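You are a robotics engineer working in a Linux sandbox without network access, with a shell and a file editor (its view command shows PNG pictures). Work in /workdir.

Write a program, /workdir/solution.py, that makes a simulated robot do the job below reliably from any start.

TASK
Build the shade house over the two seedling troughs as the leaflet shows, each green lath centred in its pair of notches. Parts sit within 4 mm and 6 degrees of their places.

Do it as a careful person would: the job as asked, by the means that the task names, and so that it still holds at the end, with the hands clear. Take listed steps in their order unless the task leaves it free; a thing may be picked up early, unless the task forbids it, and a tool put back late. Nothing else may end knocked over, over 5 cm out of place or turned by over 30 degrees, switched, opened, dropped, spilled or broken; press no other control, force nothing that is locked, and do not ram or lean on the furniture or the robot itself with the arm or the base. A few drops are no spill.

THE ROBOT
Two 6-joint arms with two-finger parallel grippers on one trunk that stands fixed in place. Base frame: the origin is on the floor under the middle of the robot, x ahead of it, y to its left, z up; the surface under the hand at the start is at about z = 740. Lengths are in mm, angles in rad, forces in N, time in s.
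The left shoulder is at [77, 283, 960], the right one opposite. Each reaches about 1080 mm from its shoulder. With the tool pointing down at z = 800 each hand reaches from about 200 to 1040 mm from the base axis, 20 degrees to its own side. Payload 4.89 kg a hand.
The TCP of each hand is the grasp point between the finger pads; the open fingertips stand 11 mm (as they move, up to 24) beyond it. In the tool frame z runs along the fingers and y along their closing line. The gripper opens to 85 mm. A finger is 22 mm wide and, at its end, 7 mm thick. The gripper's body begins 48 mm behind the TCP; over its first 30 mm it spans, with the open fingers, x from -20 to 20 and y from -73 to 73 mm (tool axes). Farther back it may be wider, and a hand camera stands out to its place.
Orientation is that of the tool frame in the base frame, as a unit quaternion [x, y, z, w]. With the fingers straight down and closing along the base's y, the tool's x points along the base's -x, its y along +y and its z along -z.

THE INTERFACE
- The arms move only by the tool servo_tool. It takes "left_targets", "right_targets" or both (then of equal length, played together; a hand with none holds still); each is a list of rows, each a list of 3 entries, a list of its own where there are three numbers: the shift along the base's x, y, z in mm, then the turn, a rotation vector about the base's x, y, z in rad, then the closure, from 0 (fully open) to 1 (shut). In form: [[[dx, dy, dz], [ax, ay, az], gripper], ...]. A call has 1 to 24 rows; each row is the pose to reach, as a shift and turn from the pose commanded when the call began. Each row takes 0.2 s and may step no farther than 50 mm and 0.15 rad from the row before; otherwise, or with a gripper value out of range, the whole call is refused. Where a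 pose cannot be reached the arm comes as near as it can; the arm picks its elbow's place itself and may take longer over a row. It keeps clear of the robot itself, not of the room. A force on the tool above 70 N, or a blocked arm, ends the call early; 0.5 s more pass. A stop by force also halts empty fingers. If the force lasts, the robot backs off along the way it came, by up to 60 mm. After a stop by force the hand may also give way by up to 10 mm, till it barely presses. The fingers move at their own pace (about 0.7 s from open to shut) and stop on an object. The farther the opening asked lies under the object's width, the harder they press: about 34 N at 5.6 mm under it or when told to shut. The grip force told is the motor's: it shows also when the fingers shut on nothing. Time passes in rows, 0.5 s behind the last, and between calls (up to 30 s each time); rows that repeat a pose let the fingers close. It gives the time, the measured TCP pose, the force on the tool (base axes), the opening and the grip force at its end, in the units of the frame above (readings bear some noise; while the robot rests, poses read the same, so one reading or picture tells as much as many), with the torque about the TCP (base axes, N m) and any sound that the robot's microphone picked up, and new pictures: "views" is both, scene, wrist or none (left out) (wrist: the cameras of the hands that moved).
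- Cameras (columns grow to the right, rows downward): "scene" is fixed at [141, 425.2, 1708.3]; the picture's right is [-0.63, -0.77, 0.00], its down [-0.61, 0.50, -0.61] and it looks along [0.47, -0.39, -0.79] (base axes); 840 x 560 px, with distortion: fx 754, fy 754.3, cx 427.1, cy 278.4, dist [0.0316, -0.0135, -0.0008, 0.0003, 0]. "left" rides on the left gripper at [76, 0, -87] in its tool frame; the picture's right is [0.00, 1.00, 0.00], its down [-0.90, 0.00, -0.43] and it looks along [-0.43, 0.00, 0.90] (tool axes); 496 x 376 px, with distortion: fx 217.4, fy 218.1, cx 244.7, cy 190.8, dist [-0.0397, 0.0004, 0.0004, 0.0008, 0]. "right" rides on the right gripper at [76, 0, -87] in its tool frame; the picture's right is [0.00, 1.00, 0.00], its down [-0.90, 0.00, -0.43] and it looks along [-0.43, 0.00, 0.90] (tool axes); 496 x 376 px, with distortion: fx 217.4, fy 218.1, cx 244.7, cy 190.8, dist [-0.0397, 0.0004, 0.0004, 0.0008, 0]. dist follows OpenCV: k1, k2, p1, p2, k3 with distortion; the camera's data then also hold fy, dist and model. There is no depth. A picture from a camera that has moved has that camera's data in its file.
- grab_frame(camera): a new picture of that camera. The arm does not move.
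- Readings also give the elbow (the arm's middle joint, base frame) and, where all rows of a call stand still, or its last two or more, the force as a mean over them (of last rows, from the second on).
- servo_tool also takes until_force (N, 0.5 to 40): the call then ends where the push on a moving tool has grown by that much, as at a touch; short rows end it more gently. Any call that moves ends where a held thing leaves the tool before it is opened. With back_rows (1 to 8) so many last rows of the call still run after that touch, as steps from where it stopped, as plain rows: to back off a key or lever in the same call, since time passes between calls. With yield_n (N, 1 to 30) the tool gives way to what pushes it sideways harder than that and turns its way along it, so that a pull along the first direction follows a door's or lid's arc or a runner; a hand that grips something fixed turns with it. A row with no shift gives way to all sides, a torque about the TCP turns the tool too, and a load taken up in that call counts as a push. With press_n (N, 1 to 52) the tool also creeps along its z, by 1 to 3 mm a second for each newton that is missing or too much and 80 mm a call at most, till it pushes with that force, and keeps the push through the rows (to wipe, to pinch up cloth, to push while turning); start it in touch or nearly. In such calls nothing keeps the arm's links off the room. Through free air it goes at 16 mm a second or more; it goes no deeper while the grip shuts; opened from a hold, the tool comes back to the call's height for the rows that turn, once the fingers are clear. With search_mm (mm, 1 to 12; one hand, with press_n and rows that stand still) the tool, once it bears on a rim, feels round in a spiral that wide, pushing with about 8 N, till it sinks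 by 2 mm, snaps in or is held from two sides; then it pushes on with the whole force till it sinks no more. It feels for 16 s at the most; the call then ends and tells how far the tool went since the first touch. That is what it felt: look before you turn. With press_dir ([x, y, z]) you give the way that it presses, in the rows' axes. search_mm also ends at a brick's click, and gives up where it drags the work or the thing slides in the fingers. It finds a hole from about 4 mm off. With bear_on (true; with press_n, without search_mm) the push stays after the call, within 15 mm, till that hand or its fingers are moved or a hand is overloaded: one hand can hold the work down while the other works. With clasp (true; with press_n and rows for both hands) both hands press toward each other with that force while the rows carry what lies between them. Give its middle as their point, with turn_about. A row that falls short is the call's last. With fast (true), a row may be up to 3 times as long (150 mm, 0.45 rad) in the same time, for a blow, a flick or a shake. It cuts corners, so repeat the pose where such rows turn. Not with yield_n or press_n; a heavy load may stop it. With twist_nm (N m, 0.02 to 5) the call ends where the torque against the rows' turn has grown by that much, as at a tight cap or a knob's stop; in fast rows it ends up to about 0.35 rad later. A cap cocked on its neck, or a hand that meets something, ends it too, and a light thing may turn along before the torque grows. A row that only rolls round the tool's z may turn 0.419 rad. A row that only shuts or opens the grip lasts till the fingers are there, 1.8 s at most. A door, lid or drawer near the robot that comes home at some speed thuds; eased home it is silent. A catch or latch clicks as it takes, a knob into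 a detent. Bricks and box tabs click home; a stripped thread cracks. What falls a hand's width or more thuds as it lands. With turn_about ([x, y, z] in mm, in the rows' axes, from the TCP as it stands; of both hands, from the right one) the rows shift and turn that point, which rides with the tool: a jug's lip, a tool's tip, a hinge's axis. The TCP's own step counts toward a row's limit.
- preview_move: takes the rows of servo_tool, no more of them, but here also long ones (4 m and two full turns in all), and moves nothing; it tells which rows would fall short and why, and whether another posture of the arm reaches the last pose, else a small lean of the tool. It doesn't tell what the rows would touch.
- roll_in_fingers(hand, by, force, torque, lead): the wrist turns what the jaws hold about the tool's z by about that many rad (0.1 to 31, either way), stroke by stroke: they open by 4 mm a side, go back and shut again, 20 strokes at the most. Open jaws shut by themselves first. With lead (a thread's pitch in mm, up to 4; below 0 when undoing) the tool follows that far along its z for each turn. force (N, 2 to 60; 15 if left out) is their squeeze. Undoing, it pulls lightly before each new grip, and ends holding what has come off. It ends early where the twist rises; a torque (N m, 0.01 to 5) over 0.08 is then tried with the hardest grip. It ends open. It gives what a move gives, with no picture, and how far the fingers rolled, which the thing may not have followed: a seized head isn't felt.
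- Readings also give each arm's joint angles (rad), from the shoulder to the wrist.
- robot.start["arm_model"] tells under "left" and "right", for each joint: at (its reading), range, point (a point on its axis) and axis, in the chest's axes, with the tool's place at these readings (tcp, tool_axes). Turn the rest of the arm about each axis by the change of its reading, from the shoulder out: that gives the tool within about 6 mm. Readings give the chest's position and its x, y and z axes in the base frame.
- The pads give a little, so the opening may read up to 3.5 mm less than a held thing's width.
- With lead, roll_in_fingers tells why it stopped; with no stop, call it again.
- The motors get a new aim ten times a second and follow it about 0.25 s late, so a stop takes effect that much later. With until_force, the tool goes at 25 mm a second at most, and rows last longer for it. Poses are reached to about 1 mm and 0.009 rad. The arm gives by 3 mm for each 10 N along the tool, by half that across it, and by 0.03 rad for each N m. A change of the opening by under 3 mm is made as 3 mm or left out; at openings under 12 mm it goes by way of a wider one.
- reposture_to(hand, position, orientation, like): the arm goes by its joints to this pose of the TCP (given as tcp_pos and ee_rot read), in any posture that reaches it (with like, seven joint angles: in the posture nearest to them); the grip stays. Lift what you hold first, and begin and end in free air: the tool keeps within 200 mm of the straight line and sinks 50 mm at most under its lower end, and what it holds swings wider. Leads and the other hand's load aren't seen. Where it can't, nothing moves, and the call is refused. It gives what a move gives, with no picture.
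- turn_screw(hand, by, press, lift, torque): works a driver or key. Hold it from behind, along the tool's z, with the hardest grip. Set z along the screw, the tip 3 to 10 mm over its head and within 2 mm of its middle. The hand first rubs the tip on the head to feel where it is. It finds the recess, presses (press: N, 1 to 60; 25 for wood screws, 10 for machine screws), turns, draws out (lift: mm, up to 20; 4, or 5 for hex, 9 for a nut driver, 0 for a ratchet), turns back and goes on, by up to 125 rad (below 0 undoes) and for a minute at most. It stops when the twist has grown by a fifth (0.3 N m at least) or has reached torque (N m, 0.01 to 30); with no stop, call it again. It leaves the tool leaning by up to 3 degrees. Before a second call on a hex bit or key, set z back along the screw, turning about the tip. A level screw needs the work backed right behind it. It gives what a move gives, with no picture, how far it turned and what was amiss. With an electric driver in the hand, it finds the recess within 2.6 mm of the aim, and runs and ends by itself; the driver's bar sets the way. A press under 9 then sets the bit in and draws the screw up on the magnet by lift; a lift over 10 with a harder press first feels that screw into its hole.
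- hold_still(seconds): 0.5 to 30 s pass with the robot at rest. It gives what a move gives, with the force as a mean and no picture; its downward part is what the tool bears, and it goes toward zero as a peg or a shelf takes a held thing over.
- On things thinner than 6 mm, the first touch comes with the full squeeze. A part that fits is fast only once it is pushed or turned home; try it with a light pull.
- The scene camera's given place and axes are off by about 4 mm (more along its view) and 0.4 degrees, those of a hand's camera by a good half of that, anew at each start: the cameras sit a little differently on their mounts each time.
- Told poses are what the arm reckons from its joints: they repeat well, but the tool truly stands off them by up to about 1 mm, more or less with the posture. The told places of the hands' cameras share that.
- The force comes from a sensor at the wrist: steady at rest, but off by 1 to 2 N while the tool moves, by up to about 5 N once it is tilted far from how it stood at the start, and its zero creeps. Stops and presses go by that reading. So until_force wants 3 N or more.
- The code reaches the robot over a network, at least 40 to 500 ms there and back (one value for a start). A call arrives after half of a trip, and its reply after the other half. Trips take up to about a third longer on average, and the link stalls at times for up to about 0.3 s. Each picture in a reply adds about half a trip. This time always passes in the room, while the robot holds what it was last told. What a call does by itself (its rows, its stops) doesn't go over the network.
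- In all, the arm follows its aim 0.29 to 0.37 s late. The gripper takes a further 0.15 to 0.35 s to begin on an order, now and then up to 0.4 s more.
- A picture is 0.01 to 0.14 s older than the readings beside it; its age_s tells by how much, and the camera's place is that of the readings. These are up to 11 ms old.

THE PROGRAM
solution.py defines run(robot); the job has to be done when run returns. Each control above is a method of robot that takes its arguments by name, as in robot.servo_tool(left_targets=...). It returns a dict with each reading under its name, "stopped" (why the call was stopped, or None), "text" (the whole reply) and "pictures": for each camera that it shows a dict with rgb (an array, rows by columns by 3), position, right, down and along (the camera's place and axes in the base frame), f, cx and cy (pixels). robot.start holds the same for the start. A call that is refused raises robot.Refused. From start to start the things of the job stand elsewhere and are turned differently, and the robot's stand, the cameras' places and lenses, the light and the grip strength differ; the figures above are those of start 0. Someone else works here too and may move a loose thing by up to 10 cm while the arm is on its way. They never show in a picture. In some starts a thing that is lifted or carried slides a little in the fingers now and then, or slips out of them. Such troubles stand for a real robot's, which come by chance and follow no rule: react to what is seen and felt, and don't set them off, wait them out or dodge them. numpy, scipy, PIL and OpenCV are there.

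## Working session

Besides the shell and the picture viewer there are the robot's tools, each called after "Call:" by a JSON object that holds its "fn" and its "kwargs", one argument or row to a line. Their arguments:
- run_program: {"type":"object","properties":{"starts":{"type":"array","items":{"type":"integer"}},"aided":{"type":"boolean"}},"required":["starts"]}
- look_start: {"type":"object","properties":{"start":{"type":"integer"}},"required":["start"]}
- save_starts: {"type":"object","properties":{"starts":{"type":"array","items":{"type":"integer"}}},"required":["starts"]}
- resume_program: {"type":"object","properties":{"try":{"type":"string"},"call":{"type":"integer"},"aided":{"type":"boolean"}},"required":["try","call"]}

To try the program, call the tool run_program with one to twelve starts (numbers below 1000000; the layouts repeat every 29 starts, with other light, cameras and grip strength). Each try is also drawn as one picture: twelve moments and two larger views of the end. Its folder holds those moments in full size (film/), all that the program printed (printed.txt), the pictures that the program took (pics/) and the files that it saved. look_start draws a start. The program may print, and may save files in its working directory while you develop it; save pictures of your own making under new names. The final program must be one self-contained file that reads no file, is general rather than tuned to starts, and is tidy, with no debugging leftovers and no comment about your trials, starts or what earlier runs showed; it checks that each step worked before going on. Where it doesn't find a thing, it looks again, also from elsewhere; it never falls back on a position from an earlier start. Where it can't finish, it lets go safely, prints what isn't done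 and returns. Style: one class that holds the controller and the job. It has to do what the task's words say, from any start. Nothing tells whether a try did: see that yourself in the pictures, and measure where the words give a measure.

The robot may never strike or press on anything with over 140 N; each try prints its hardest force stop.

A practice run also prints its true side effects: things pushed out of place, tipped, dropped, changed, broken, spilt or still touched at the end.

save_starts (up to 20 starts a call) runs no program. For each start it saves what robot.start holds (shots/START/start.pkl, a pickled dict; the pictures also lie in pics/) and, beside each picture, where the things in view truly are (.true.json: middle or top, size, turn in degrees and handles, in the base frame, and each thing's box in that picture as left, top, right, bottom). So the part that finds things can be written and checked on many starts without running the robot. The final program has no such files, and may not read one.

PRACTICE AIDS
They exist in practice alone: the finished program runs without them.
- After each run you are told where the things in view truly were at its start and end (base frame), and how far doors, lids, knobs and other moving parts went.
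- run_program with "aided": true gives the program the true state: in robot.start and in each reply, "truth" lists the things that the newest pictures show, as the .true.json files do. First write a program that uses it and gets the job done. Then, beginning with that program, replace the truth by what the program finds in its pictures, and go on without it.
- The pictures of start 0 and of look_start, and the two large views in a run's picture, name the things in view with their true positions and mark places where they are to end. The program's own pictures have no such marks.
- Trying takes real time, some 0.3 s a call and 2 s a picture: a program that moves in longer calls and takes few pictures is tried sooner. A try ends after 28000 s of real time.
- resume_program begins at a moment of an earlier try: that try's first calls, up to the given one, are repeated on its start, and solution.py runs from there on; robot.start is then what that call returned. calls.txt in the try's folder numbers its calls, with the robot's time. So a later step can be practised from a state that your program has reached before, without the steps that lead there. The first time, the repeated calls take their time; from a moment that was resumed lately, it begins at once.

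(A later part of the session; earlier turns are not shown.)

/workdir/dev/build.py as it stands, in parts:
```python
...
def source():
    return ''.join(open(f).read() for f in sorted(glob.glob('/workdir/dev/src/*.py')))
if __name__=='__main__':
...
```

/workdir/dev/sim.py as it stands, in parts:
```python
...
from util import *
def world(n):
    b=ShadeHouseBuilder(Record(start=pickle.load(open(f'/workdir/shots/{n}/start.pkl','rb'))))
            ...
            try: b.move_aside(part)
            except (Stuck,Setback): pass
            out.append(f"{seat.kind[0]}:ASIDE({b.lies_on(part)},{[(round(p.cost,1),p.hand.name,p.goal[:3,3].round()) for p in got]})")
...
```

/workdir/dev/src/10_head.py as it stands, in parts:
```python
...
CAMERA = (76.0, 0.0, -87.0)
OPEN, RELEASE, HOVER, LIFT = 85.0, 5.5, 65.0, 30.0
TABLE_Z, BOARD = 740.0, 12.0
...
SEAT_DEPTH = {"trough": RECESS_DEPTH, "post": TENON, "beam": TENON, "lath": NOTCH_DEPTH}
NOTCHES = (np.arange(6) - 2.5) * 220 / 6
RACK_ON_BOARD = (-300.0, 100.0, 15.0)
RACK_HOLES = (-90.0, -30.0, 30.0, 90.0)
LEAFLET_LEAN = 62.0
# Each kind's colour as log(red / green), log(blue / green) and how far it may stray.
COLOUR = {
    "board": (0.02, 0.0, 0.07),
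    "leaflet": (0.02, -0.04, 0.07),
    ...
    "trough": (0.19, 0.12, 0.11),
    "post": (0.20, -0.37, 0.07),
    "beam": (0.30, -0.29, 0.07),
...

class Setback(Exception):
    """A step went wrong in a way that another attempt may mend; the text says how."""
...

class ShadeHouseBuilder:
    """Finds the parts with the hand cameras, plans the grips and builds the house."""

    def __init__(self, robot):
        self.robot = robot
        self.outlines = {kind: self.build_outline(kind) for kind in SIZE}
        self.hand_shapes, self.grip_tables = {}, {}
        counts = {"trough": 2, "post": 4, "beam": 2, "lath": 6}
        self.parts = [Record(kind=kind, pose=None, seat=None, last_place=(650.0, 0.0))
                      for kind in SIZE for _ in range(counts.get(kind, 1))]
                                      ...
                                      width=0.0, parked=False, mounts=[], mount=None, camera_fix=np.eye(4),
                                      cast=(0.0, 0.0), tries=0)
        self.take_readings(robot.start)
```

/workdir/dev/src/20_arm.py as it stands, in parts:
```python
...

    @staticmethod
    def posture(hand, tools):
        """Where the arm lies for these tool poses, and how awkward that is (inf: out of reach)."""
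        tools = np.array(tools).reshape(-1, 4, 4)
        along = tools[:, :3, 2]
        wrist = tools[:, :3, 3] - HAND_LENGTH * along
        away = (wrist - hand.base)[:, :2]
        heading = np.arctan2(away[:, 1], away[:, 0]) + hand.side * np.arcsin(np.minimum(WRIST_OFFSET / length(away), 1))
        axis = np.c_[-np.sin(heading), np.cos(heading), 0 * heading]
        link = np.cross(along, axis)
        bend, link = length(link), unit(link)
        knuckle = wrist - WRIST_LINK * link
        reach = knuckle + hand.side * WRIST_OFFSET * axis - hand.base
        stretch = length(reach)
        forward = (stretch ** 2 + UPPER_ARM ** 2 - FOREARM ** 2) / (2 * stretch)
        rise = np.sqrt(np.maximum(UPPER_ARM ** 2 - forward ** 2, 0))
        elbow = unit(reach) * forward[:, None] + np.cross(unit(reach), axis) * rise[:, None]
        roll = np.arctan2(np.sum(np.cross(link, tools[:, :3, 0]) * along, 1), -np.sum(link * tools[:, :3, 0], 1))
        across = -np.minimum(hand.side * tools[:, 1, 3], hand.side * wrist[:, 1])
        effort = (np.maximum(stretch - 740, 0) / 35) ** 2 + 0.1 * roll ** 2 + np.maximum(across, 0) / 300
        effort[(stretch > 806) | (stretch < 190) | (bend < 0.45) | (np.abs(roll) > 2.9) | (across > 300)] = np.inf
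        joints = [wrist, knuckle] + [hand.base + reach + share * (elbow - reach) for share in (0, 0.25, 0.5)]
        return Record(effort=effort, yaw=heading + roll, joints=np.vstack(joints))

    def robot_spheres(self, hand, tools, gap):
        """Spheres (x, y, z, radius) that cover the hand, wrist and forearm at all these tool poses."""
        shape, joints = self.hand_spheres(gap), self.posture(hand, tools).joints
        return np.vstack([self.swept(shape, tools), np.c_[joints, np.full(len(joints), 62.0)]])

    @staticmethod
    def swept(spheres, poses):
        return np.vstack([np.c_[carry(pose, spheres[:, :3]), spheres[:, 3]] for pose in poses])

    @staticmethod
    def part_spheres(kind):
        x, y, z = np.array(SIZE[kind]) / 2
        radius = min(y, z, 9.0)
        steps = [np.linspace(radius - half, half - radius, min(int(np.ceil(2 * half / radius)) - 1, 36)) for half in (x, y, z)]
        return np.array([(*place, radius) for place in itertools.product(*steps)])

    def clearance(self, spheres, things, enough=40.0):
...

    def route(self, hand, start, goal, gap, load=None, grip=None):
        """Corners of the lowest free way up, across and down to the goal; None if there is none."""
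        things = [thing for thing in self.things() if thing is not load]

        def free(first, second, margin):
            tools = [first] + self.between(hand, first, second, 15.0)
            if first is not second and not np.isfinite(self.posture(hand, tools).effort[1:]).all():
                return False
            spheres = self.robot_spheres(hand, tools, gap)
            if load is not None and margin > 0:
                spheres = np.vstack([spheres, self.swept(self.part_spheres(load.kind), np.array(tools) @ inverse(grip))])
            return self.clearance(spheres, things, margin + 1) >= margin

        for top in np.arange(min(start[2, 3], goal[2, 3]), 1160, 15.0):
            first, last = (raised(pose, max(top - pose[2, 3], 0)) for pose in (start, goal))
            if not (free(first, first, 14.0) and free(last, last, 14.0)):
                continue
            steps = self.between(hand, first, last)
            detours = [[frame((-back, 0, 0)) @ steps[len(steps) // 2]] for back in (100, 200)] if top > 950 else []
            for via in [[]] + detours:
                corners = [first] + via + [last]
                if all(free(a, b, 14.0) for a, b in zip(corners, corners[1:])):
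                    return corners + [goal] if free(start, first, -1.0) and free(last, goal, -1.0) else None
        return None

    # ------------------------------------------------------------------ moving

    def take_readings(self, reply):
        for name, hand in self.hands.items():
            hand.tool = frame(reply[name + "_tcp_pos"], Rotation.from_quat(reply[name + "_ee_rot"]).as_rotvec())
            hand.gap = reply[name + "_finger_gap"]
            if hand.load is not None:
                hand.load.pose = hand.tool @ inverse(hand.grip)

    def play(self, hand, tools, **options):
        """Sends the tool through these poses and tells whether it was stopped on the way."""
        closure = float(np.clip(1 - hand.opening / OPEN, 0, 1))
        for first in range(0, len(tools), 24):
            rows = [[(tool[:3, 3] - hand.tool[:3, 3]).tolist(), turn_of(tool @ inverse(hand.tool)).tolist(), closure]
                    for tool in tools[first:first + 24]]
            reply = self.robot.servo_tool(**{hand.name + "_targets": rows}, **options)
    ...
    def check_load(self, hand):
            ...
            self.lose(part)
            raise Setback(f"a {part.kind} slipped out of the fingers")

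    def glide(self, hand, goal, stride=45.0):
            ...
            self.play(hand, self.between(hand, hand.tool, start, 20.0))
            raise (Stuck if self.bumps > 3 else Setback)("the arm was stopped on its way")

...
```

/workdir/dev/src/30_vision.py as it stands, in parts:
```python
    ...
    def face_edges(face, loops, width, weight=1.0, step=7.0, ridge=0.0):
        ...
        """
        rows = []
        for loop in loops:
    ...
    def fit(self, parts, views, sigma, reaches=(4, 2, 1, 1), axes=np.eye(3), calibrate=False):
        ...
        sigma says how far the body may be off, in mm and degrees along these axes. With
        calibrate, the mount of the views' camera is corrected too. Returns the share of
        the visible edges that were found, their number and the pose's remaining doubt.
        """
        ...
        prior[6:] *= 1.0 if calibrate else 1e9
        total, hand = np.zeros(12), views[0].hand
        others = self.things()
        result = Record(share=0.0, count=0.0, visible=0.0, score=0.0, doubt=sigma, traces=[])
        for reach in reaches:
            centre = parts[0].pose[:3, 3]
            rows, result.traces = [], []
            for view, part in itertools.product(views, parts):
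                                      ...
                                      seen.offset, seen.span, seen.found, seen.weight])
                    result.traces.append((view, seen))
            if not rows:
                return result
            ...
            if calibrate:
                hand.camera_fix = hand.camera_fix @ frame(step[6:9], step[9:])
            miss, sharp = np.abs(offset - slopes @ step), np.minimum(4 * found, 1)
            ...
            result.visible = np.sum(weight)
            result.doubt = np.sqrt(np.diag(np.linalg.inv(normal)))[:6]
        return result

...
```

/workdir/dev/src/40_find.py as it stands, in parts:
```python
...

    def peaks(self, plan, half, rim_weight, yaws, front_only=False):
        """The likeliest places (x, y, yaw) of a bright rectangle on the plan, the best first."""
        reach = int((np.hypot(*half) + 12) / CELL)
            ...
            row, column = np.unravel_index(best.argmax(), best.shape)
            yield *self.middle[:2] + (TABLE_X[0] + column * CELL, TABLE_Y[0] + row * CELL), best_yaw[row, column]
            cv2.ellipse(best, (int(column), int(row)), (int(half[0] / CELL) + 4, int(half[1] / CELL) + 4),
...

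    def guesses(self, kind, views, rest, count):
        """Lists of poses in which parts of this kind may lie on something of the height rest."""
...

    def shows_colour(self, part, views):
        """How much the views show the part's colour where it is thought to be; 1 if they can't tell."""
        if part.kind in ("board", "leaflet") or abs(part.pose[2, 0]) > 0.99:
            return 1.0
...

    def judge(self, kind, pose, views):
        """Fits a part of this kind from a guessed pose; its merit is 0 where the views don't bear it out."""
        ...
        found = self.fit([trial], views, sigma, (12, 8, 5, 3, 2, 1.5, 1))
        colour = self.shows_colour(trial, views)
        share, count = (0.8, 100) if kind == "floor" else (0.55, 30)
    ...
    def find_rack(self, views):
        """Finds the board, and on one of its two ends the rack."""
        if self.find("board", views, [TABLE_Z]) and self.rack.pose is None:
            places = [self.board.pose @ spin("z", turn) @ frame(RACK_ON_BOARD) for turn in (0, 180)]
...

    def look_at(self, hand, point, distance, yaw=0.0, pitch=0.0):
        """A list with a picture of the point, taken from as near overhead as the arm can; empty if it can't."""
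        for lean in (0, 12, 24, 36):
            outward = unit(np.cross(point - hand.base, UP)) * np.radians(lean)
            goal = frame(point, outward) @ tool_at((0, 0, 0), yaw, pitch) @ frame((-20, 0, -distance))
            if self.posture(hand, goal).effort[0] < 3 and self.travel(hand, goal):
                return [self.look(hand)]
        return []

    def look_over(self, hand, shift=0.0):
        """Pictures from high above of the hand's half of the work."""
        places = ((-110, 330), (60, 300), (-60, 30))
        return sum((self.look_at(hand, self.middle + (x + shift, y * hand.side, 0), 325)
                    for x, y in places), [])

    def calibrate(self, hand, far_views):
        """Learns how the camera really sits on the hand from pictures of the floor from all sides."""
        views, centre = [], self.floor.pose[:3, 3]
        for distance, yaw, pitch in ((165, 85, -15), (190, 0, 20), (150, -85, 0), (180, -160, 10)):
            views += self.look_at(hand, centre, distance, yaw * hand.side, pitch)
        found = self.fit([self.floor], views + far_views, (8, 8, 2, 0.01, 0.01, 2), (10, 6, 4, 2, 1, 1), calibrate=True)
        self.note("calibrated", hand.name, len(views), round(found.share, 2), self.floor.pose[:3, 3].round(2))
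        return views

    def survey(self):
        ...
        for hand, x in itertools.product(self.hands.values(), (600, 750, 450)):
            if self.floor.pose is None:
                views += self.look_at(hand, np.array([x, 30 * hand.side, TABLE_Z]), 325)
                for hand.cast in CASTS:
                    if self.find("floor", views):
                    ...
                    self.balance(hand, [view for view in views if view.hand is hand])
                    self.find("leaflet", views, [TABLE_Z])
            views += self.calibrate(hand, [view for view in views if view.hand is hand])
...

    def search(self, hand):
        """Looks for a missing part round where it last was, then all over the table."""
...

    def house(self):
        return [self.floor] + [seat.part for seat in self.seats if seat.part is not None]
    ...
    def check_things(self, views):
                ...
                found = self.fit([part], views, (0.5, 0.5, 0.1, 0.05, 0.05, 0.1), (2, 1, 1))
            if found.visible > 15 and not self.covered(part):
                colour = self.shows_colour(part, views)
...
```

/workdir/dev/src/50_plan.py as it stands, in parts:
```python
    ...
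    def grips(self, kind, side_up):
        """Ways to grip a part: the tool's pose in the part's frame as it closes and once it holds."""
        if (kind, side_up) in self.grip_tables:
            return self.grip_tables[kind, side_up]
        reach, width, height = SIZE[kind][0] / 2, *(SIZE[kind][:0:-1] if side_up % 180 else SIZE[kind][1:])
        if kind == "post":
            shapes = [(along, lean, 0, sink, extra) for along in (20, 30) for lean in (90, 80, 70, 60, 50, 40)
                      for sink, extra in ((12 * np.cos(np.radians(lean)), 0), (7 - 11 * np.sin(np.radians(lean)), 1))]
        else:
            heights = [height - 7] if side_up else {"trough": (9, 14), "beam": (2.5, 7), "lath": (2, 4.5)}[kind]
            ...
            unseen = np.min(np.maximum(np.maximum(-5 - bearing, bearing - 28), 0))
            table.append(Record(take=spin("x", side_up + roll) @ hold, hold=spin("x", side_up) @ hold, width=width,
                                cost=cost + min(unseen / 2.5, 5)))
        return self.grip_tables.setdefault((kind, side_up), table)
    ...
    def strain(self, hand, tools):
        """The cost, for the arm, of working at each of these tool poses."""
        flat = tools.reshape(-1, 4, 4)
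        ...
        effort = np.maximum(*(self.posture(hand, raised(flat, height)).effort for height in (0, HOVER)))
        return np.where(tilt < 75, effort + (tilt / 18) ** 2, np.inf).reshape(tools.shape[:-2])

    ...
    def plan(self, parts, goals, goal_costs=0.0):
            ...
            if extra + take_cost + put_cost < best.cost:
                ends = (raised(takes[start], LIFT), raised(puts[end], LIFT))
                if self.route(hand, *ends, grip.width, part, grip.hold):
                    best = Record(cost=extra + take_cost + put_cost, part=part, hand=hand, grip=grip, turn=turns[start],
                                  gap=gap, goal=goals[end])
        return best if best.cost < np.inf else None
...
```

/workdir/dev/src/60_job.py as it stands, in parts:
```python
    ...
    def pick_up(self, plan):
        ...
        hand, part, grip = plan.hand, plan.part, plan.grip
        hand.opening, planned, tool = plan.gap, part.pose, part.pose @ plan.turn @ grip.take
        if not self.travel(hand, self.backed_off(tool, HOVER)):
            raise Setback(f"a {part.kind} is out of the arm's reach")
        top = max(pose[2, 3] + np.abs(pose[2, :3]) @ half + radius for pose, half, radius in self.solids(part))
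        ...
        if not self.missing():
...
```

View /workdir/v/a.png

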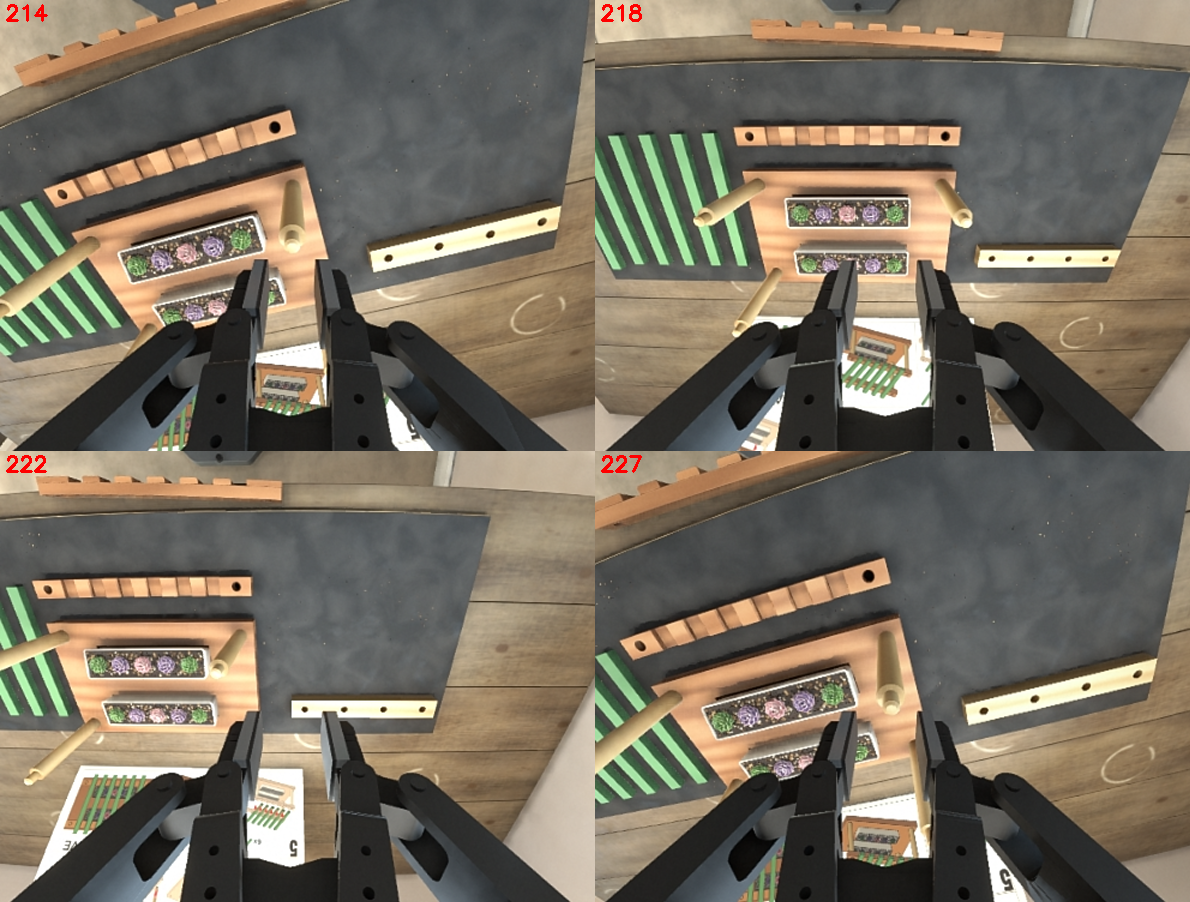

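```bash
cd /workdir && cat > dev/t22.py <<'EOF'
from events import *
import re
A={k:[] for k in('floor','lath','beam','trough')}
for run in sorted(glob.glob('runs/01[01]_*')+glob.glob('runs/009*')):
    log=loadrec(run)[:66]; b,V=views_of(log)
    casts={m[0]:np.array(m[1].split(),float) for m in re.findall(r'cast (\w+) \d+ \[(.*)\]',open(run+'/notes.txt').read())}
    for v in V[::2]:
        for t in things(log[v.call][2]):
            k=t['name'].split()[-1]
            if 'floor' in t['name']: k='floor'
            if k not in A or t.get('tilt',0): continue
            P=frame(t['centre'])@spin('z',t['yaw']+90*(k=='lath'))
            xs={'trough':(-30,-3,0,3,30),'floor':range(-100,101,20)}.get(k,range(-70,71,14))
            pts=carry(P,np.array([[x,y,SIZE[k][2]/2] for x in xs for y in(-2,2)],float))
            px=b.project(v,pts)[:,None]; ok=b.sample(v.clear,px)[:,0]>.9
            c=b.sample(v.image,px)[ok,0]+10
            A[k].extend(np.c_[c[:,1],np.log(c[:,::2]/c[:,1:2])-casts[v.hand.name]])
for k,C in A.items():
    C=np.array(C); print(k,len(C))
    for g in range(70,270,25):
        c=C[(C[:,0]>=g)&(C[:,0]<g+25)]
        if len(c)>25: print('  ',g,len(c),np.percentile(c[:,1],[10,50,90]),np.percentile(c[:,2],[10,50,90]))
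EOF
python dev/t22.py
```

```text
Traceback (most recent call last):
  File "/workdir/dev/t22.py", line 17, in <module>
    A[k].extend(np.c_[c[:,1],np.log(c[:,::2]/c[:,1:2])-casts[v.hand.name]])
                                                       ~~~~~^^^^^^^^^^^^^
KeyError: 'left'
```

```bash
cd /workdir && sed -i "s/casts\[v.hand.name\]/casts.get(v.hand.name,0)/; s/+glob.glob('runs\/009\*')//" dev/t22.py && python dev/t22.py
```

```text
floor 2014
   120 139 [0.3  0.33 0.36] [-0.32 -0.28 -0.24]
   145 521 [0.29 0.31 0.34] [-0.31 -0.28 -0.24]
   170 790 [0.27 0.29 0.32] [-0.3  -0.27 -0.24]
   195 466 [0.2  0.25 0.28] [-0.29 -0.26 -0.22]
   220 69 [0.13 0.17 0.2 ] [-0.25 -0.23 -0.2 ]
lath 7438
   95 63 [-0.35 -0.15 -0.08] [-0.34 -0.2  -0.16]
   120 132 [-0.36 -0.29 -0.17] [-0.36 -0.3  -0.22]
   145 381 [-0.32 -0.26 -0.2 ] [-0.35 -0.32 -0.25]
   170 1949 [-0.3  -0.27 -0.23] [-0.38 -0.34 -0.29]
   195 2775 [-0.3  -0.27 -0.24] [-0.37 -0.34 -0.29]
   220 1955 [-0.3  -0.27 -0.24] [-0.37 -0.33 -0.3 ]
   245 176 [-0.29 -0.27 -0.25] [-0.33 -0.31 -0.3 ]
beam 3062
   70 84 [0.28 0.38 0.42] [-0.4  -0.34 -0.24]
   95 435 [0.33 0.36 0.39] [-0.37 -0.33 -0.29]
   120 767 [0.31 0.34 0.36] [-0.36 -0.33 -0.29]
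   145 856 [0.29 0.31 0.34] [-0.35 -0.31 -0.27]
   170 640 [0.27 0.29 0.32] [-0.34 -0.29 -0.25]
   195 226 [0.2  0.25 0.28] [-0.32 -0.28 -0.23]
   220 48 [0.11 0.16 0.2 ] [-0.28 -0.25 -0.23]
trough 818
   95 83 [0.15 0.19 0.28] [-0.01  0.07  0.17]
   120 208 [0.14 0.17 0.25] [-0.04  0.08  0.15]
   145 270 [0.14 0.2  0.25] [-0.04  0.01  0.13]
   170 164 [0.14 0.2  0.23] [-0.05 -0.01  0.09]
   195 58 [0.11 0.17 0.2 ] [-0.06 -0.02  0.04]
```

```bash
cd /workdir && cp -r dev/src dev/src_v11 && python - <<'EOF'
import re
def sub(path,old,new,count=1):
    s=open(path).read(); assert old in s,(path,old[:60]); open(path,'w').write(s.replace(old,new) if count==0 else s.replace(old,new,count))
def between(path,a,b,new):
    s=open(path).read(); i=s.index(a); j=s.index(b,i) if b else len(s); open(path,'w').write(s[:i]+new+s[j:])
H,A,V,F,P,J=['dev/src/'+n for n in('10_head.py','20_arm.py','30_vision.py','40_find.py','50_plan.py','60_job.py')]
between(H,'class Setback','class ShadeHouseBuilder','')
sub(H,'''    """Finds the parts with the hand cameras, plans the grips and builds the house."""
''','''    """Finds the parts with the hand cameras, plans the grips and builds the house.

    A step that goes wrong in a way that another attempt may mend raises RuntimeError.
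    """
''')
sub(H,'''Record(kind=kind, pose=None, seat=None, last_place=(650.0, 0.0))''','''Record(kind=kind, pose=None, seat=None, last_place=(650.0, 0.0), searches=0, strayed=False)''')
sub(H,'cast=(0.0, 0.0), tries=0)','cast=(0.0, 0.0), tried=[])')
sub(H,'"post": (0.20, -0.37, 0.07)','"post": (0.19, -0.34, 0.06)')
for p in (A,F,J): sub(p,'raise Setback(','raise RuntimeError(',0) if 'raise Setback(' in open(p).read() else None

sub(A,'''        effort = (np.maximum(stretch - 740, 0) / 35) ** 2 + 0.1 * roll ** 2 + np.maximum(across, 0) / 300
        effort[(stretch > 806) | (stretch < 190) | (bend < 0.45) | (np.abs(roll) > 2.9) | (across > 300)] = np.inf
''','''        effort = (np.maximum(stretch - 740, 0) / 35) ** 2 + 0.1 * roll ** 2 + np.maximum(across, 0) / 300
        past = np.max([(stretch - 797) / 15, (220 - stretch) / 30, (0.55 - bend) / 0.12, (np.abs(roll) - 2.75) / 0.25,
                       (across - 270) / 50], 0)
        effort += np.where(past < 1, 30 * np.maximum(past, 0) ** 2, np.inf)
''')
between(A,'    def route(','    # ------------------------------------------------------------------ moving','''    def route(self, hand, start, goal, gap, load=None, grip=None):
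        """Corners of the lowest free way up, across and down to the goal; None if there is none."""
        things = [thing for thing in self.things() if thing is not load]

        def room(tools):
            spheres = self.robot_spheres(hand, tools, gap)
            if load is not None:
                spheres = np.vstack([spheres, self.swept(self.part_spheres(load.kind), np.array(tools) @ inverse(grip))])
            return self.clearance(spheres, things, MARGIN + 1)

        def within_reach(tools):
            return np.isfinite(self.posture(hand, tools).effort).all()

        def free(first, second):
            tools = self.between(hand, first, second, 15.0)
            return within_reach(tools) and room(tools) >= MARGIN

        def ladder(end):
            rungs, least = [], min(room([end]) - 2, -1)
            for height in np.arange(0, max(1160 - end[2, 3], 1), 15.0):
                rung = raised(end, height)
                space = room([rung])
                if height and (space < least or not within_reach(rung)):
                    break
                if space >= MARGIN:
                    rungs.append(rung)
            return rungs

        ladders = [ladder(start), ladder(goal)]
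        if not all(ladders):
            return None
        for top in sorted({round(rung[2, 3] / 15) * 15 for rung in ladders[0] + ladders[1]}):
            ends = [min(rungs, key=lambda rung: abs(rung[2, 3] - top)) for rungs in ladders]
            if free(*ends):
                return ends + [goal]
        corners = self.detour(ladders, free)
        return corners and corners + [goal]

    @staticmethod
    def detour(ladders, free):
        """Grows random free steps from two sets of poses till they join; None if they don't."""
        chance = np.random.default_rng(0)
        trees = [[[rung] for rung in rungs] for rungs in ladders]
        for side in (0, 1) * 150:
            way = trees[side][chance.integers(len(trees[side]))]
            place = way[-1][:3, 3]
            step = frame(place + chance.normal((-10, 0, 15), 45), chance.normal(0, 0.1, 3)) @ frame(-place) @ way[-1]
            if free(way[-1], step):
                trees[side].append(way + [step])
                other = max(trees[1 - side], key=lambda other: 2 * other[-1][2, 3] - sum(apart(other[-1], step)))
                if free(step, other[-1]):
                    return (way + [step] + other[::-1])[::1 - 2 * side]
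        return None

''')
sub(H,'OPEN, RELEASE, HOVER, LIFT = 85.0, 5.5, 65.0, 30.0','OPEN, RELEASE, HOVER, LIFT, MARGIN = 85.0, 5.5, 65.0, 30.0, 14.0')
sub(A,'raise (Stuck if self.bumps > 3 else Setback)("the arm was stopped on its way")','raise RuntimeError("the arm was stopped on its way")')

sub(V,'''        total, hand = np.zeros(12), views[0].hand
        others = self.things()
        result = Record(share=0.0, count=0.0, visible=0.0, score=0.0, doubt=sigma, traces=[])''','''        total, others = np.zeros(12), self.things()
        result = Record(share=0.0, count=0.0, visible=0.0, score=0.0)''')
sub(V,'rows, result.traces = [], []','rows = []')
sub(V,'''                    result.traces.append((view, seen))
''','')
sub(V,'''            result.doubt = np.sqrt(np.diag(np.linalg.inv(normal)))[:6]
''','')
sub(V,'hand.camera_fix = hand.camera_fix @ frame(step[6:9], step[9:])','views[0].hand.camera_fix = views[0].hand.camera_fix @ frame(step[6:9], step[9:])')
sub(V,'''Returns the share of
        the visible edges that were found, their number and the pose's remaining doubt.''','''Returns how many edge
        samples were visible, how many and what share of them were found, and a score.''')

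between(F,'    @staticmethod\n    def likeness(','    def peaks(','''    @staticmethod
    def likeness(kind, view):
        """How much, from 0 to 1, each pixel has the kind's colour; the glossy posts are paler where bright."""
        red, green, blue = np.moveaxis(view.image + 10, -1, 0)
        redness, blueness, spread = COLOUR[kind]
        pale = np.clip((green - 150) / 900, 0, 0.15) * (kind == "post")
        too_red = np.log(red / green) - (redness - pale + float(view.hand.cast[0]))
        too_blue = np.log(blue / green) - (blueness + pale + float(view.hand.cast[1]))
        stray = np.where(red > 257, np.maximum(too_red, 0), too_red) ** 2 + too_blue ** 2
        light = {"board": (135 - green) / 25, "leaflet": (green - 135) / 30}.get(kind, (green - 45) / 30)
        return np.clip(1.4 * np.exp(-0.5 * stray / spread ** 2), 0, 1) * np.clip(light, 0, 1)

    def paint(self, view, shades, ground):
        """A picture in which each of the (part, shade) pairs covers the lower ones."""
        picture = np.full(view.clear.shape, ground, np.float32)
        corners = np.array(list(itertools.product((-1, 1), repeat=3)))
        for part, shade in sorted(shades, key=lambda pair: pair[0].pose[2, 3]):
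            for pose, half, radius in self.solids(part):
                pixels = self.project(view, carry(pose, corners * (half + radius + 1)))
                cv2.fillConvexPoly(picture, cv2.convexHull(np.round(pixels).astype(np.int32)), shade)
        return picture

    def colour_maps(self, kind, views, levels):
        """Plans of where the views show the kind's colour at these heights; known things of that colour count little."""
        known = [thing for thing in self.things() if thing is not self.board]
        alike = {other: kind != "board" and (other == "leaflet" or length(np.subtract(COLOUR[kind], COLOUR[other])) < 0.15)
                 for other in COLOUR}
        shades = [(thing, 0.25 if alike[thing.kind] else 1.0) for thing in known]
        colours = [self.likeness(kind, view) * self.paint(view, shades, 1.0) for view in views]
        grid = np.stack(np.meshgrid(np.arange(*TABLE_X, CELL), np.arange(*TABLE_Y, CELL), [0.0]), -1)[:, :, 0]
        for level in levels:
            points = grid + (*self.middle[:2], level)
            tall = [(thing, 0.0) for thing in known if thing.pose[2, 3] > level + 20 and thing is not self.leaflet]
            total, weights = 0.0, 0.0
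            for view, colour in zip(views, colours):
                pixels = self.project(view, points)
                weight = self.sample(view.clear * self.paint(view, tall, 1.0), pixels)
                weight = weight * (400 / length(points - self.eye(view)[:3, 3])) ** 4
                total += weight * self.sample(colour, pixels)
                weights += weight
            yield (total / (weights + 0.03)).astype(np.float32)

''')
sub(F,"yield *self.middle[:2] + (TABLE_X[0] + column * CELL, TABLE_Y[0] + row * CELL), best_yaw[row, column]",
      "place = self.middle[:2] + (TABLE_X[0] + column * CELL, TABLE_Y[0] + row * CELL)\n            yield best[row, column], frame((*place, 0)) @ spin(\"z\", best_yaw[row, column])")
sub(F,'"""The likeliest places (x, y, yaw) of a bright rectangle on the plan, the best first."""','"""The scores and flat poses of the likeliest bright rectangles on the plan, the best first."""')
between(F,'    def guesses(','    def shows_colour(','''    def guesses(self, kind, views, rests, count):
        """Poses in which parts of this kind may lie on something of one of these heights."""
        x, y, z = np.array(SIZE[kind]) / 2
        if kind == "leaflet":
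            foot = frame((0, -12, TABLE_Z)) @ spin("x", LEAFLET_LEAN) @ frame((0, y, 0))
            spots = self.peaks(*self.colour_maps(kind, views, rests), (x, 12), 1.0, range(-135, -44, 3), True)
            return [spot @ foot for _, spot in itertools.islice(spots, count)]
        half = {"trough": (40, 9), "post": (x - TENON, y)}.get(kind, (x, y))
        spots = [(score, raised(spot, rest + z))
                 for rest, plan in zip(rests, self.colour_maps(kind, views, np.add(rests, 2 * z)))
                 for score, spot in itertools.islice(self.peaks(plan, half, 0.6, range(0, 180, 3)), count)]
        return [spot for _, spot in sorted(spots, key=lambda spot: -spot[0])[:count + 2 * len(rests) - 2]]

    def sockets(self, kind):
        """The poses in which the house or the rack would hold a part of this kind."""
        seats = self.seats if self.floor.pose is not None else []
        poses = [self.seat_pose(seat) for seat in seats if seat.kind == kind and seat.part is None]
        if kind == "post" and self.rack.pose is not None:
            standing = frame((0, 0, (SIZE["rack"][2] + SIZE["post"][0]) / 2 - TENON)) @ spin("y", -90)
            poses += [self.rack.pose @ frame((along, 0, 0)) @ standing for along in RACK_HOLES]
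        return poses

''')
between(F,'    def judge(','    @staticmethod\n    def settled','''    def judge(self, kind, pose, views, snug=False):
        """Fits a part of this kind from a guessed pose; its merit is 0 where the views don't bear it out.

        A snug part is one that a hole holds close to that pose.
        """
        trial, upright = Record(kind=kind, pose=pose), kind == "post" and abs(pose[2, 0]) > 0.99
        views = self.best_views(trial, views, 6) if kind in SYMMETRIES else views
        if snug:
            found = self.fit([trial], views, (1, 1, 0.7, 0.5, 0.5, 0.5), (3, 2, 1.5, 1))
        else:
            sigma = (10, 10, 4, 0.01, 0.01, 4) if kind in ("board", "rack", "floor") else (10, 10, 10, 12, 12, 6)
            found = self.fit([trial], views, sigma, (12, 8, 5, 3, 2, 1.5, 1))
        colour = 1.0 if upright else self.shows_colour(trial, views)
        share, count = (0.8, 100) if kind == "floor" else (0.58, 30)
        trial.merit = found.share * found.count ** 0.3 * (found.share > share and found.count > count and colour > 0.25)
        trial.merit, trial.snug = trial.merit * (1.1 if snug else 1.0), snug
        self.note("  judge", kind, snug, round(found.share, 2), int(found.count), round(colour, 2), trial.pose[:3, 3].round(1))
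        return trial

    def missing(self, kind=None):
        return [part for part in self.parts if part.pose is None and kind in (None, part.kind)]

    def candidates(self, kind, views, guesses):
        """The fits, the best first, that the views bear out and that lie clear of the known things."""
        rolls = {"beam": (0, 90, -90, 180), "lath": (0, 90)}.get(kind, (0,))
        trials = [self.judge(kind, pose @ spin("x", roll), views) for pose in guesses for roll in rolls]
        trials += [self.judge(kind, pose, views, snug) for pose in self.sockets(kind) for snug in (True, False)]
        for trial in sorted(trials, key=lambda trial: -trial.merit):
            if trial.merit and kind in SYMMETRIES:
                others = [thing for thing in self.things() if thing.kind == kind or abs(trial.pose[2, 0]) < 0.7]
                if self.clearance(self.swept(self.part_spheres(kind), [trial.pose]), others) < -SIZE[kind][2] / 2:
                    continue
                if not trial.snug:
                    self.refit(trial, self.best_views(trial, views, 4), (1, 1, 1, 1, 1, 1), (5, 5, 5, 5, 5, 3))
            if trial.merit:
                yield self.settled(trial)

    def adopt(self, part, pose):
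        part.pose, part.searches = pose, 0
        self.note("found", part.kind, part.pose[:3, 3].round(1), part.pose[:3, 0].round(2), part.pose[:3, 2].round(2))
        if part is self.floor:
            self.lay_out_seats()
        self.count_if_seated(part)

    def find(self, kind, views):
        """Looks in these views for the missing parts of a kind, lying flat; tells whether all are found."""
        missing, rest = self.missing(kind), TABLE_Z + BOARD * (kind not in ("board", "leaflet"))
        if missing:
            guesses = self.guesses(kind, views, [rest], len(missing) + 2)
            for part, pose in zip(missing, self.candidates(kind, views, guesses)):
                self.adopt(part, pose)
        return not self.missing(kind)

''')
sub(F,'''        if part.kind in ("board", "leaflet") or abs(part.pose[2, 0]) > 0.99:''','''        if part.kind in ("board", "leaflet") or abs(part.pose[2, 0]) > 0.8:''')
sub(F,'''        trial, upright = Record(kind=kind, pose=pose), kind == "post" and abs(pose[2, 0]) > 0.99
''','''        trial = Record(kind=kind, pose=pose)
''')
sub(F,'colour = 1.0 if upright else self.shows_colour(trial, views)','colour = self.shows_colour(trial, views)')
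sub(F,'self.find("board", views, [TABLE_Z])','self.find("board", views)')
sub(F,'self.find("leaflet", views, [TABLE_Z])','self.find("leaflet", views)',0)
between(F,'    def look_at(','    def look_over(','''    def look_at(self, hand, point, distance, yaw=0.0, pitch=0.0):
        """A list with a picture of the point, taken from as near overhead as the arm can; empty if it can't."""
        for lean, further in itertools.product((0, 12, 24, 36), (0, 45)):
            outward = unit(np.cross(point - hand.base, UP)) * np.radians(lean)
            goal = frame(point, outward) @ tool_at((0, 0, 0), yaw, pitch) @ frame((-20, 0, -distance - further))
            room = self.clearance(self.robot_spheres(hand, [goal], hand.opening), self.things())
            if room > MARGIN and self.posture(hand, goal).effort[0] < 3 and self.travel(hand, goal):
                return [self.look(hand)]
        return []

    def look_round(self, point, radius, distance, count=4):
        """Pictures from a ring of places over the point, by the hand that is out if it is near enough."""
        views = []
        for place in circle(point[:2], radius, count):
            for hand in sorted(self.hands.values(), key=lambda hand: 300 * hand.parked - hand.side * point[1]):
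                hand.opening = OPEN if hand.tool[2, 3] > 950 else max(hand.opening, 30.0)
                taken = self.look_at(hand, np.append(place, point[2]), distance)
                views += taken
                if taken:
                    break
        return views

''')
sub(F,'''        if self.floor.pose is None:
            raise Stuck("the floor is not to be seen")
''','''        if self.floor.pose is None:
            raise RuntimeError("the floor is not to be seen")
''')
between(F,'    def search(','    def house(','''    def search(self, part):
        """Looks for a missing part round where it last was, then all over the table."""
        part.searches += 1
        centre, views = np.append(part.last_place[:2], TABLE_Z + 30), []
        for ring in ((60, 250, 4), (190, 250, 6), None):
            if ring:
                views += self.look_round(centre + (25 * (part.searches - 1), 0, 0), *ring)
            for hand in () if ring else self.hands.values():
                views += self.look_over(hand, -40) + self.look_over(hand, 130)
            self.check_things(views)
            if part is self.board or part is self.rack:
                self.find_rack(views)
            elif part.kind not in SYMMETRIES:
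                self.find(part.kind, views)
            elif views:
                self.home_in(part, views)
            if part.pose is not None:
                return

    def home_in(self, part, views):
        """Takes a closer look at what may be the part, and adopts it if that bears it out."""
        for _ in range(2):
            guesses = self.guesses(part.kind, views, TABLE_Z + np.array(RESTS), 3)
            pose = next(self.candidates(part.kind, views, guesses), None)
            if pose is None:
                return
            ghost = Record(kind=part.kind, pose=pose, seat=None)
            self.parts.append(ghost)
            try:
                close = self.look_round(pose[:3, 3], 45, 160)
            finally:
                self.parts.pop()
            views += close
            for better in self.candidates(part.kind, close if len(close) > 2 else views, [pose]):
                if apart(better, pose)[0] < 40:
                    part.strayed = True
                    self.adopt(part, better)
                    return

    def count_if_seated(self, part):
        """Counts the part as built in if its ends, of a post the upper one, are where an empty seat wants them."""
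        for seat in self.seats if self.floor.pose is not None else []:
            if seat.kind == part.kind and seat.part is None:
                goal = self.nearest_turn(seat.kind, self.seat_pose(seat), part.pose)
                ends, slant = np.outer((-0.4, 0.4), (SIZE[part.kind][0], 0, 0)), 4.5
                if part.kind == "post":
                    ends, slant = ends[carry(goal, ends)[:, 2].argmax(), None], 7.0
                misfit = length(carry(part.pose, ends) - carry(goal, ends)).max()
                if misfit < 8:
                    self.note("  misfit", (carry(part.pose, ends) - carry(goal, ends)).ravel().round(1), round(apart(part.pose, goal)[1], 1))
                if misfit < 2.6 and apart(part.pose, goal)[1] < slant:
                    part.seat, seat.part, part.strayed = seat, part, False
                    part.pose = goal if part.kind == "post" else part.pose

''')
sub(H,'LEAFLET_LEAN = 62.0\n','LEAFLET_LEAN = 62.0\n# Heights over the table at which a stray part may have come to lie.\nRESTS = (0, 12, 30, 55, 85, 120, 160)\n')
EOF
grep -n "Stuck\|Setback\|tries" dev/src/*.py
```

```text
dev/src/50_plan.py:115:                extra = grip.cost + covered + 0.3 * hand.parked + 2 * max(hand.tries - 1, 0)
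dev/src/60_job.py:164:        hand.tries += 1
dev/src/60_job.py:168:            other.tries = 0
dev/src/60_job.py:199:            except Setback as setback:
dev/src/60_job.py:204:        raise Stuck("too many attempts have failed")
dev/src/60_job.py:209:        except (Stuck, Setback, self.robot.Refused) as reason:
dev/src/60_job.py:216:            except (Stuck, Setback, self.robot.Refused) as reason:
```

```bash
cd /workdir && cat > dev/ed.py <<'EOF'
def sub(path,old,new,count=1):
    s=open(path).read(); assert old in s,(path,old[:60]); open(path,'w').write(s.replace(old,new) if count==0 else s.replace(old,new,count))
def between(path,a,b,new):
    s=open(path).read(); i=s.index(a); j=s.index(b,i) if b else len(s); open(path,'w').write(s[:i]+new+s[j:])
H,A,V,F,P,J=['/workdir/dev/src/'+n for n in('10_head.py','20_arm.py','30_vision.py','40_find.py','50_plan.py','60_job.py')]
EOF
python - <<'EOF'
import sys; sys.path.insert(0,'dev')
from ed import *
between(F,'            ghost = Record','            views += close','            close = self.look_round(pose[:3, 3], 45, 160)\n')
between(F,'    def candidates(','    def adopt(','''    def candidates(self, kind, views, guesses):
        """The fitted poses, the best first, that the views bear out and that lie clear of the known things."""
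        rolls = {"beam": (0, 90, -90, 180), "lath": (0, 90)}.get(kind, (0,))
        trials = [(self.judge(kind, pose @ spin("x", roll), views), None) for pose in guesses for roll in rolls]
        trials += [(self.judge(kind, pose, views, snug), kind) for pose in self.sockets(kind) for snug in (True, False)]
        for trial, rivals in sorted(trials, key=lambda pair: -pair[0].merit):
            if not trial.merit:
                return
            if kind in SYMMETRIES:
                if self.clearance(self.swept(self.part_spheres(kind), [trial.pose]), self.things(rivals)) < -8:
                    continue
                if not trial.snug:
                    self.refit(trial, self.best_views(trial, views, 4), (1, 1, 1, 1, 1, 1), (5, 5, 5, 5, 5, 3))
            yield self.settled(trial)

''')
sub(F,'''            if found.visible > 15 and not self.covered(part):''','''            if found.visible > 25 and not self.covered(part):''')

sub(P,'''            shapes = [(along, lean, 0, sink, extra) for along in (20, 30) for lean in (90, 80, 70, 60, 50, 40)
                      for sink, extra in ((12 * np.cos(np.radians(lean)), 0), (7 - 11 * np.sin(np.radians(lean)), 1))]
''','''            shapes = [(along, lean, 0, 12 * np.cos(np.radians(lean)), 0) for along in (20, 30) for lean in range(90, 39, -10)]
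            shapes += [(along, lean, 0, depth - 11 * abs(np.sin(np.radians(lean))), 8 - depth + (along / 40) ** 2)
                       for along in (0, 12, 24, 36, 48) for lean in (60, 50, 40, 25, 12, 0, -12, -25, -40) for depth in (7, 4.5)]
''')
sub(P,'''            table.append(Record(take=spin("x", side_up + roll) @ hold, hold=spin("x", side_up) @ hold, width=width,
                                cost=cost + min(unseen / 2.5, 5)))''','''            take = spin("x", side_up + roll) @ hold
            table.append(Record(take=take, hold=take if kind == "trough" else spin("x", side_up) @ hold, width=width,
                                cost=cost + min(unseen / 2.5, 5)))''')
sub(P,'''        """Ways to grip a part: the tool's pose in the part's frame as it closes and once it holds."""''',
'''        """Ways to grip a part: the tool's pose in the part's frame as it closes and once it holds.

        The pads turn flat sides square to themselves, but not a trough, which they pinch by its rim.
        """''')
sub(P,'''        """The cost, for the arm, of working at each of these tool poses."""''','''        """The cost, for the arm, of working at each of these tool poses; those tried in vain cost more."""''')
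sub(P,'''        return np.where(tilt < 75, effort''','''        for tried in hand.tried:
            effort += 1.5 * np.all(np.abs(flat - tried) < (0.25, 0.25, 0.25, 12), (1, 2))
        return np.where((tilt < 75) & (effort < 25), effort''')
sub(P,' + 2 * max(hand.tries - 1, 0)','')
sub(P,'''                ends = (raised(takes[start], LIFT), raised(puts[end], LIFT))
                if self.route(hand, *ends, grip.width, part, grip.hold):
''','''                ends = (raised(takes[start], LIFT), raised(puts[end], LIFT))
                if (self.route(hand, *ends, grip.width, part, grip.hold)
                        and self.route(hand, hand.tool, self.backed_off(takes[start], HOVER), gap)):
''')

sub(J,'''        hand.opening, planned, tool = plan.gap, part.pose, part.pose @ plan.turn @ grip.take
''','''        hand.opening, planned, tool = plan.gap, part.pose, part.pose @ plan.turn @ grip.take
        hand.tried += [tool, plan.goal @ grip.hold]
''')
sub(J,'''        views = [self.look(hand)]
        self.check_things(views)
        if not self.missing():
            self.refit(part, views, (0.7, 0.7, 0.3, 0.2, 0.2, 0.5), (4, 4, 2, 3, 3, 2))
        if self.missing() or max(apart(part.pose, planned)) > 5:''','''        views, known = [self.look(hand)], len(self.things())
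        self.check_things(views)
        if len(self.things()) == known:
            self.refit(part, views, (0.7, 0.7, 0.3, 0.2, 0.2, 0.5), (4, 4, 2, 1, 1, 2))
        if len(self.things()) < known or max(apart(part.pose, planned)) > 5:''')
sub(J,'''        pads, roll = tool @ frame((0, 0, self.tip_reach(hand.width) - 8)), 3.0 if part.kind == "trough" else 0.3
''','''        pads, play = tool @ frame((0, 0, self.tip_reach(hand.width) - 8)), 1.0 if part.kind == "trough" else 0.4
''')
sub(J,'''(0.8, 0.4, 0.8, roll, 0.5, 0.3), (5, 0.5, 5, roll, 5, 0.5), starts''','''(0.8, play, 0.8, 0.3, 0.5, 0.3), (5, play, 5, 0.3, 5, 0.5), starts''')
between(J,'    def insert(','    def set_aside(','''    def insert(self, hand, seat, goal):
        """Lines the held part up over its seat by sight and lowers it by touch; tells whether it went right home."""
        depth = SEAT_DEPTH[seat.kind]
        for attempt, (along, across) in enumerate(NUDGES):
            tool = self.line_up(hand, seat, goal, 0.0 if attempt else 0.12)
            goal, axes = tool @ inverse(hand.grip), self.floor.pose @ spin("z", 90 * (seat.kind == "lath"))
            tool = frame(axes[:3, :3] @ (along, across, 0)) @ tool
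            things = [thing for thing in self.things() if thing is not hand.load]
            room = self.clearance(self.robot_spheres(hand, [tool], hand.width + RELEASE), things, 0.5)
            if room < -2.5:
                raise RuntimeError(f"a {seat.kind} has slid too far in the fingers")
            self.glide(hand, raised(tool, depth + 4))
            for force in (4.0, 8.0):
                touched = self.feel(hand, raised(tool, -5), force)
                short = hand.tool[2, 3] - tool[2, 3]
                self.note("  felt", touched, round(short, 1), (hand.tool - tool)[:2, 3].round(1))
                if short < (0.25 + 0.06 * attempt) * depth + 0.5 - room:
                    return short < 0.3 * depth
            self.glide(hand, raised(tool, depth + 18), 10.0)
        raise RuntimeError(f"a {seat.kind} did not go into its place")

''')
sub(H,'NOTCHES = (','# Where to feel for a seat, one attempt after the other: mm along and across the part.\nNUDGES = ((0, 0), (0, 0), (0, 1.4), (0, -1.4), (1.3, 0), (-1.3, 0), (0, 2.8), (0, -2.8))\nNOTCHES = (')
between(J,'    def move_aside(','    def run(self):','''    def move_aside(self, part):
        """Takes a part to a free spot, tipping it toward its right way up; tells whether there is a way to."""
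        side_up, goals, costs = self.lies_on(part), [], []
        rolls = {0: [0], 90: [-38], -90: [38]}.get(side_up, [-116, 116])
        for spot, turn, roll in itertools.product(self.free_spots(part), (0, 180), rolls):
            pose = spot @ spin("z", turn) @ spin("x", roll)
            sunk = np.abs(pose[2, :3]) @ SIZE[part.kind] / 2 - SIZE[part.kind][2] / 2
            for height in (1, 4, 8, 14, 20) if roll else (0,):
                goals.append(raised(pose, sunk + height))
                costs.append(height / 3)
        plan = self.plan([part], goals, np.array(costs)) if goals else None
        if plan is None:
            return False
        self.pick_up(plan)
        hand = plan.hand
        if not self.travel(hand, raised(plan.goal @ hand.grip, LIFT)):
            raise RuntimeError("a free spot is out of the arm's reach")
        self.feel(hand, plan.goal @ hand.grip, 5.0, 4.0)
        self.lose(self.let_go(hand))
        return True

    def build_in(self, parts, seat):
        """Puts one of these parts into the seat and checks it; tells whether there is a way to."""
        goals = [self.seat_pose(seat) @ turn for turn in SYMMETRIES[seat.kind][:24]]
        plan = self.plan([part for part in parts if self.lies_on(part) == 0], goals)
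        if plan is None:
            return False
        hand = plan.hand
        self.pick_up(plan)
        home = self.insert(hand, seat, plan.goal)
        part = self.let_go(hand)
        part.pose = self.nearest_turn(seat.kind, self.seat_pose(seat), part.pose)
        views = [self.look(hand)]
        self.check_things(views)
        if home and part.pose is not None and self.floor.pose is not None:
            found = self.refit(part, views, (0.7, 0.7, 0.5, 0.5, 0.5, 0.5), (4, 4, 4, 3, 3, 2))
            self.note("  put", round(found.share, 2), int(found.count), part.pose[:3, 3].round(1))
            if found.share > 0.55:
                self.count_if_seated(part)
        if part.seat is not None:
            for hand in self.hands.values():
                hand.tried = []
        elif part.pose is not None:
            self.lose(part)
        return True

    def advance(self, seats, loose):
        """Gets one of the loose parts, strays first, into one of the seats, or at least to a better place."""
        for strayed in (True, False):
            parts = [part for part in loose if part.strayed == strayed]
            if any(self.build_in(parts, seat) for seat in seats) or any(map(self.move_aside, parts)):
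                return
        for part in loose:
            self.lose(part)
        raise RuntimeError(f"there is no way to take a {seats[0].kind}")

    def inspect(self):
        """Looks the finished house over and tells whether every part still sits where it belongs."""
        views = self.look_round(self.floor.pose[:3, 3] + 140 * UP, 50, 130)
        self.check_things(views)
        for part in self.things("lath"):
            part.seat.part = part.seat = None
            self.refit(part, views, (0.7, 0.7, 0.5, 0.5, 0.5, 0.5), (4, 4, 4, 3, 3, 2))
            self.count_if_seated(part)
        return all(seat.part for seat in self.seats)

    # ------------------------------------------------------------------ the job

    def step(self):
        """Does the next thing that is to be done, and tells whether to go on."""
        for hand in self.hands.values():
            if hand.load is not None:
                self.set_aside(hand)
        empty = [seat for seat in self.seats if seat.part is None]
        kind = empty[0].kind if empty else None
        loose = [part for part in self.things(kind) if part.seat is None]
        for part in self.missing():
            needed = part.kind in ("board", "rack", "floor") or (part.kind == kind and not loose)
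            if part.searches < (3 if needed else 1):
                self.search(part)
                return True
            if needed:
                print(f"A {part.kind} is not to be found.")
                return False
        if not empty:
            return not self.inspect()
        self.advance([seat for seat in empty if seat.kind == kind], loose)
        return True

    def build(self):
        self.survey()
        setbacks = 0
        for _ in range(90):
            try:
                if not self.step():
                    return
            except RuntimeError as setback:
                print("Setback:", setback)
                setbacks += 1
            if setbacks > 24 or self.bumps > 3:
                break
        print("Too many attempts have failed.")

''')
sub(J,'(Stuck, Setback, self.robot.Refused)','(RuntimeError, self.robot.Refused)',0)
EOF
sed -i "s/except (Stuck,Setback)/except (Stuck,RuntimeError)/; s/^def world/class Stuck(Exception): pass\ndef world/" dev/sim.py && time python dev/sim.py 0 2 4 11 13 17 20 23 26 27
```

```text
0 4s tL0.3@-0 tL0.3@-0 pL1.1/10,10@44 pL0.0@44 pL0.4@44 pL0.0@44 bL1.8@-56 bL1.8@-56 lR0.8@-16 lR0.4@-16 lR0.3@-16 lR0.2@-16 lR0.2@-16 lR1.7/10,10@-4
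2 5s tL0.2@-0 tL0.2@-0 pL0.9/10,10 pL0.0 pL0.2 pL0.0 bL1.9 b:ASIDE(-90,[(np.float64(10.7), 'left', array([546., 164., 767.]))]) lL0.8 lR0.9 lR0.5 lR0.4 lR0.2 lR1.7/10,10
4 4s tL0.2@-0 tL0.6/10,0@-0 pL0.2 pL0.0 pL0.2 pL0.0 bL1.8 bL1.8 lL0.8 lR0.9 lR0.5 lR0.4 lR0.3 lR1.7/10,10
11 4s tL0.8@19 tL4.1/19,10@-23 pL4.6/20,20 pL0.6 pL1.0/10,10 pL0.0 bL4.0/10,10 bL1.8 lR1.8/10,10 lR1.0/10,10 lR0.8 lR0.4 lR0.2 lR2.4/10,10
13 5s tL0.2@-0 tL1.5@-45 pL0.2 pL0.0 pL0.2 pL0.0 bL1.9 bL1.8 lR0.9 lR0.6 lR0.5 lR1.1/10,10 lR0.3 lR0.3
17 7s tL0.3@-0 tL3.3@51 pL1.2/10,10 pL0.0 pL0.6 pL0.0 bL1.8 bL1.8 lR0.6 lR0.3 lR0.2 lR0.2 lR1.7/10,10 l:ASIDE(90,[(np.float64(11.5), 'right', array([494.,  47., 765.]))])
20 5s tL0.3@-0 tL1.2/15,0@-0 pR1.6/10,10 pL0.3 pL0.6 pL0.0 bL1.8 bL1.8 lR0.6 lR0.3 lR0.2 lR1.3 lR0.2 lR1.7/10,10
23 4s tL1.6/10,10@23 tL0.5@-0 pR5.0/20,20 pL0.9/10,10 pL1.3/10,10 pL0.0 bR3.0/10,10 bR1.9 lR0.9/10,10 lR0.5 lR0.2 lR0.2 lR0.3 lR1.8/10,10
26 4s tL0.4@-0 tL0.4@-0 pL2.9/20,20 pL0.0 pL0.4 pL0.0 bL2.0/10,10 bL2.0 lR1.3 lR0.5 lR0.3 lR0.2 lR0.3 lR1.7/10,10
27 4s tL0.3@-0 tL0.4@-0 pL1.1/10,10 pL0.0 pL0.4 pL0.0 bL1.8 bL1.8 lR0.8 lR0.4 lR0.3 lR0.2 lR0.2 lR1.7/10,10
real	0m46.684s
user	0m46.471s
sys	0m0.312s
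```

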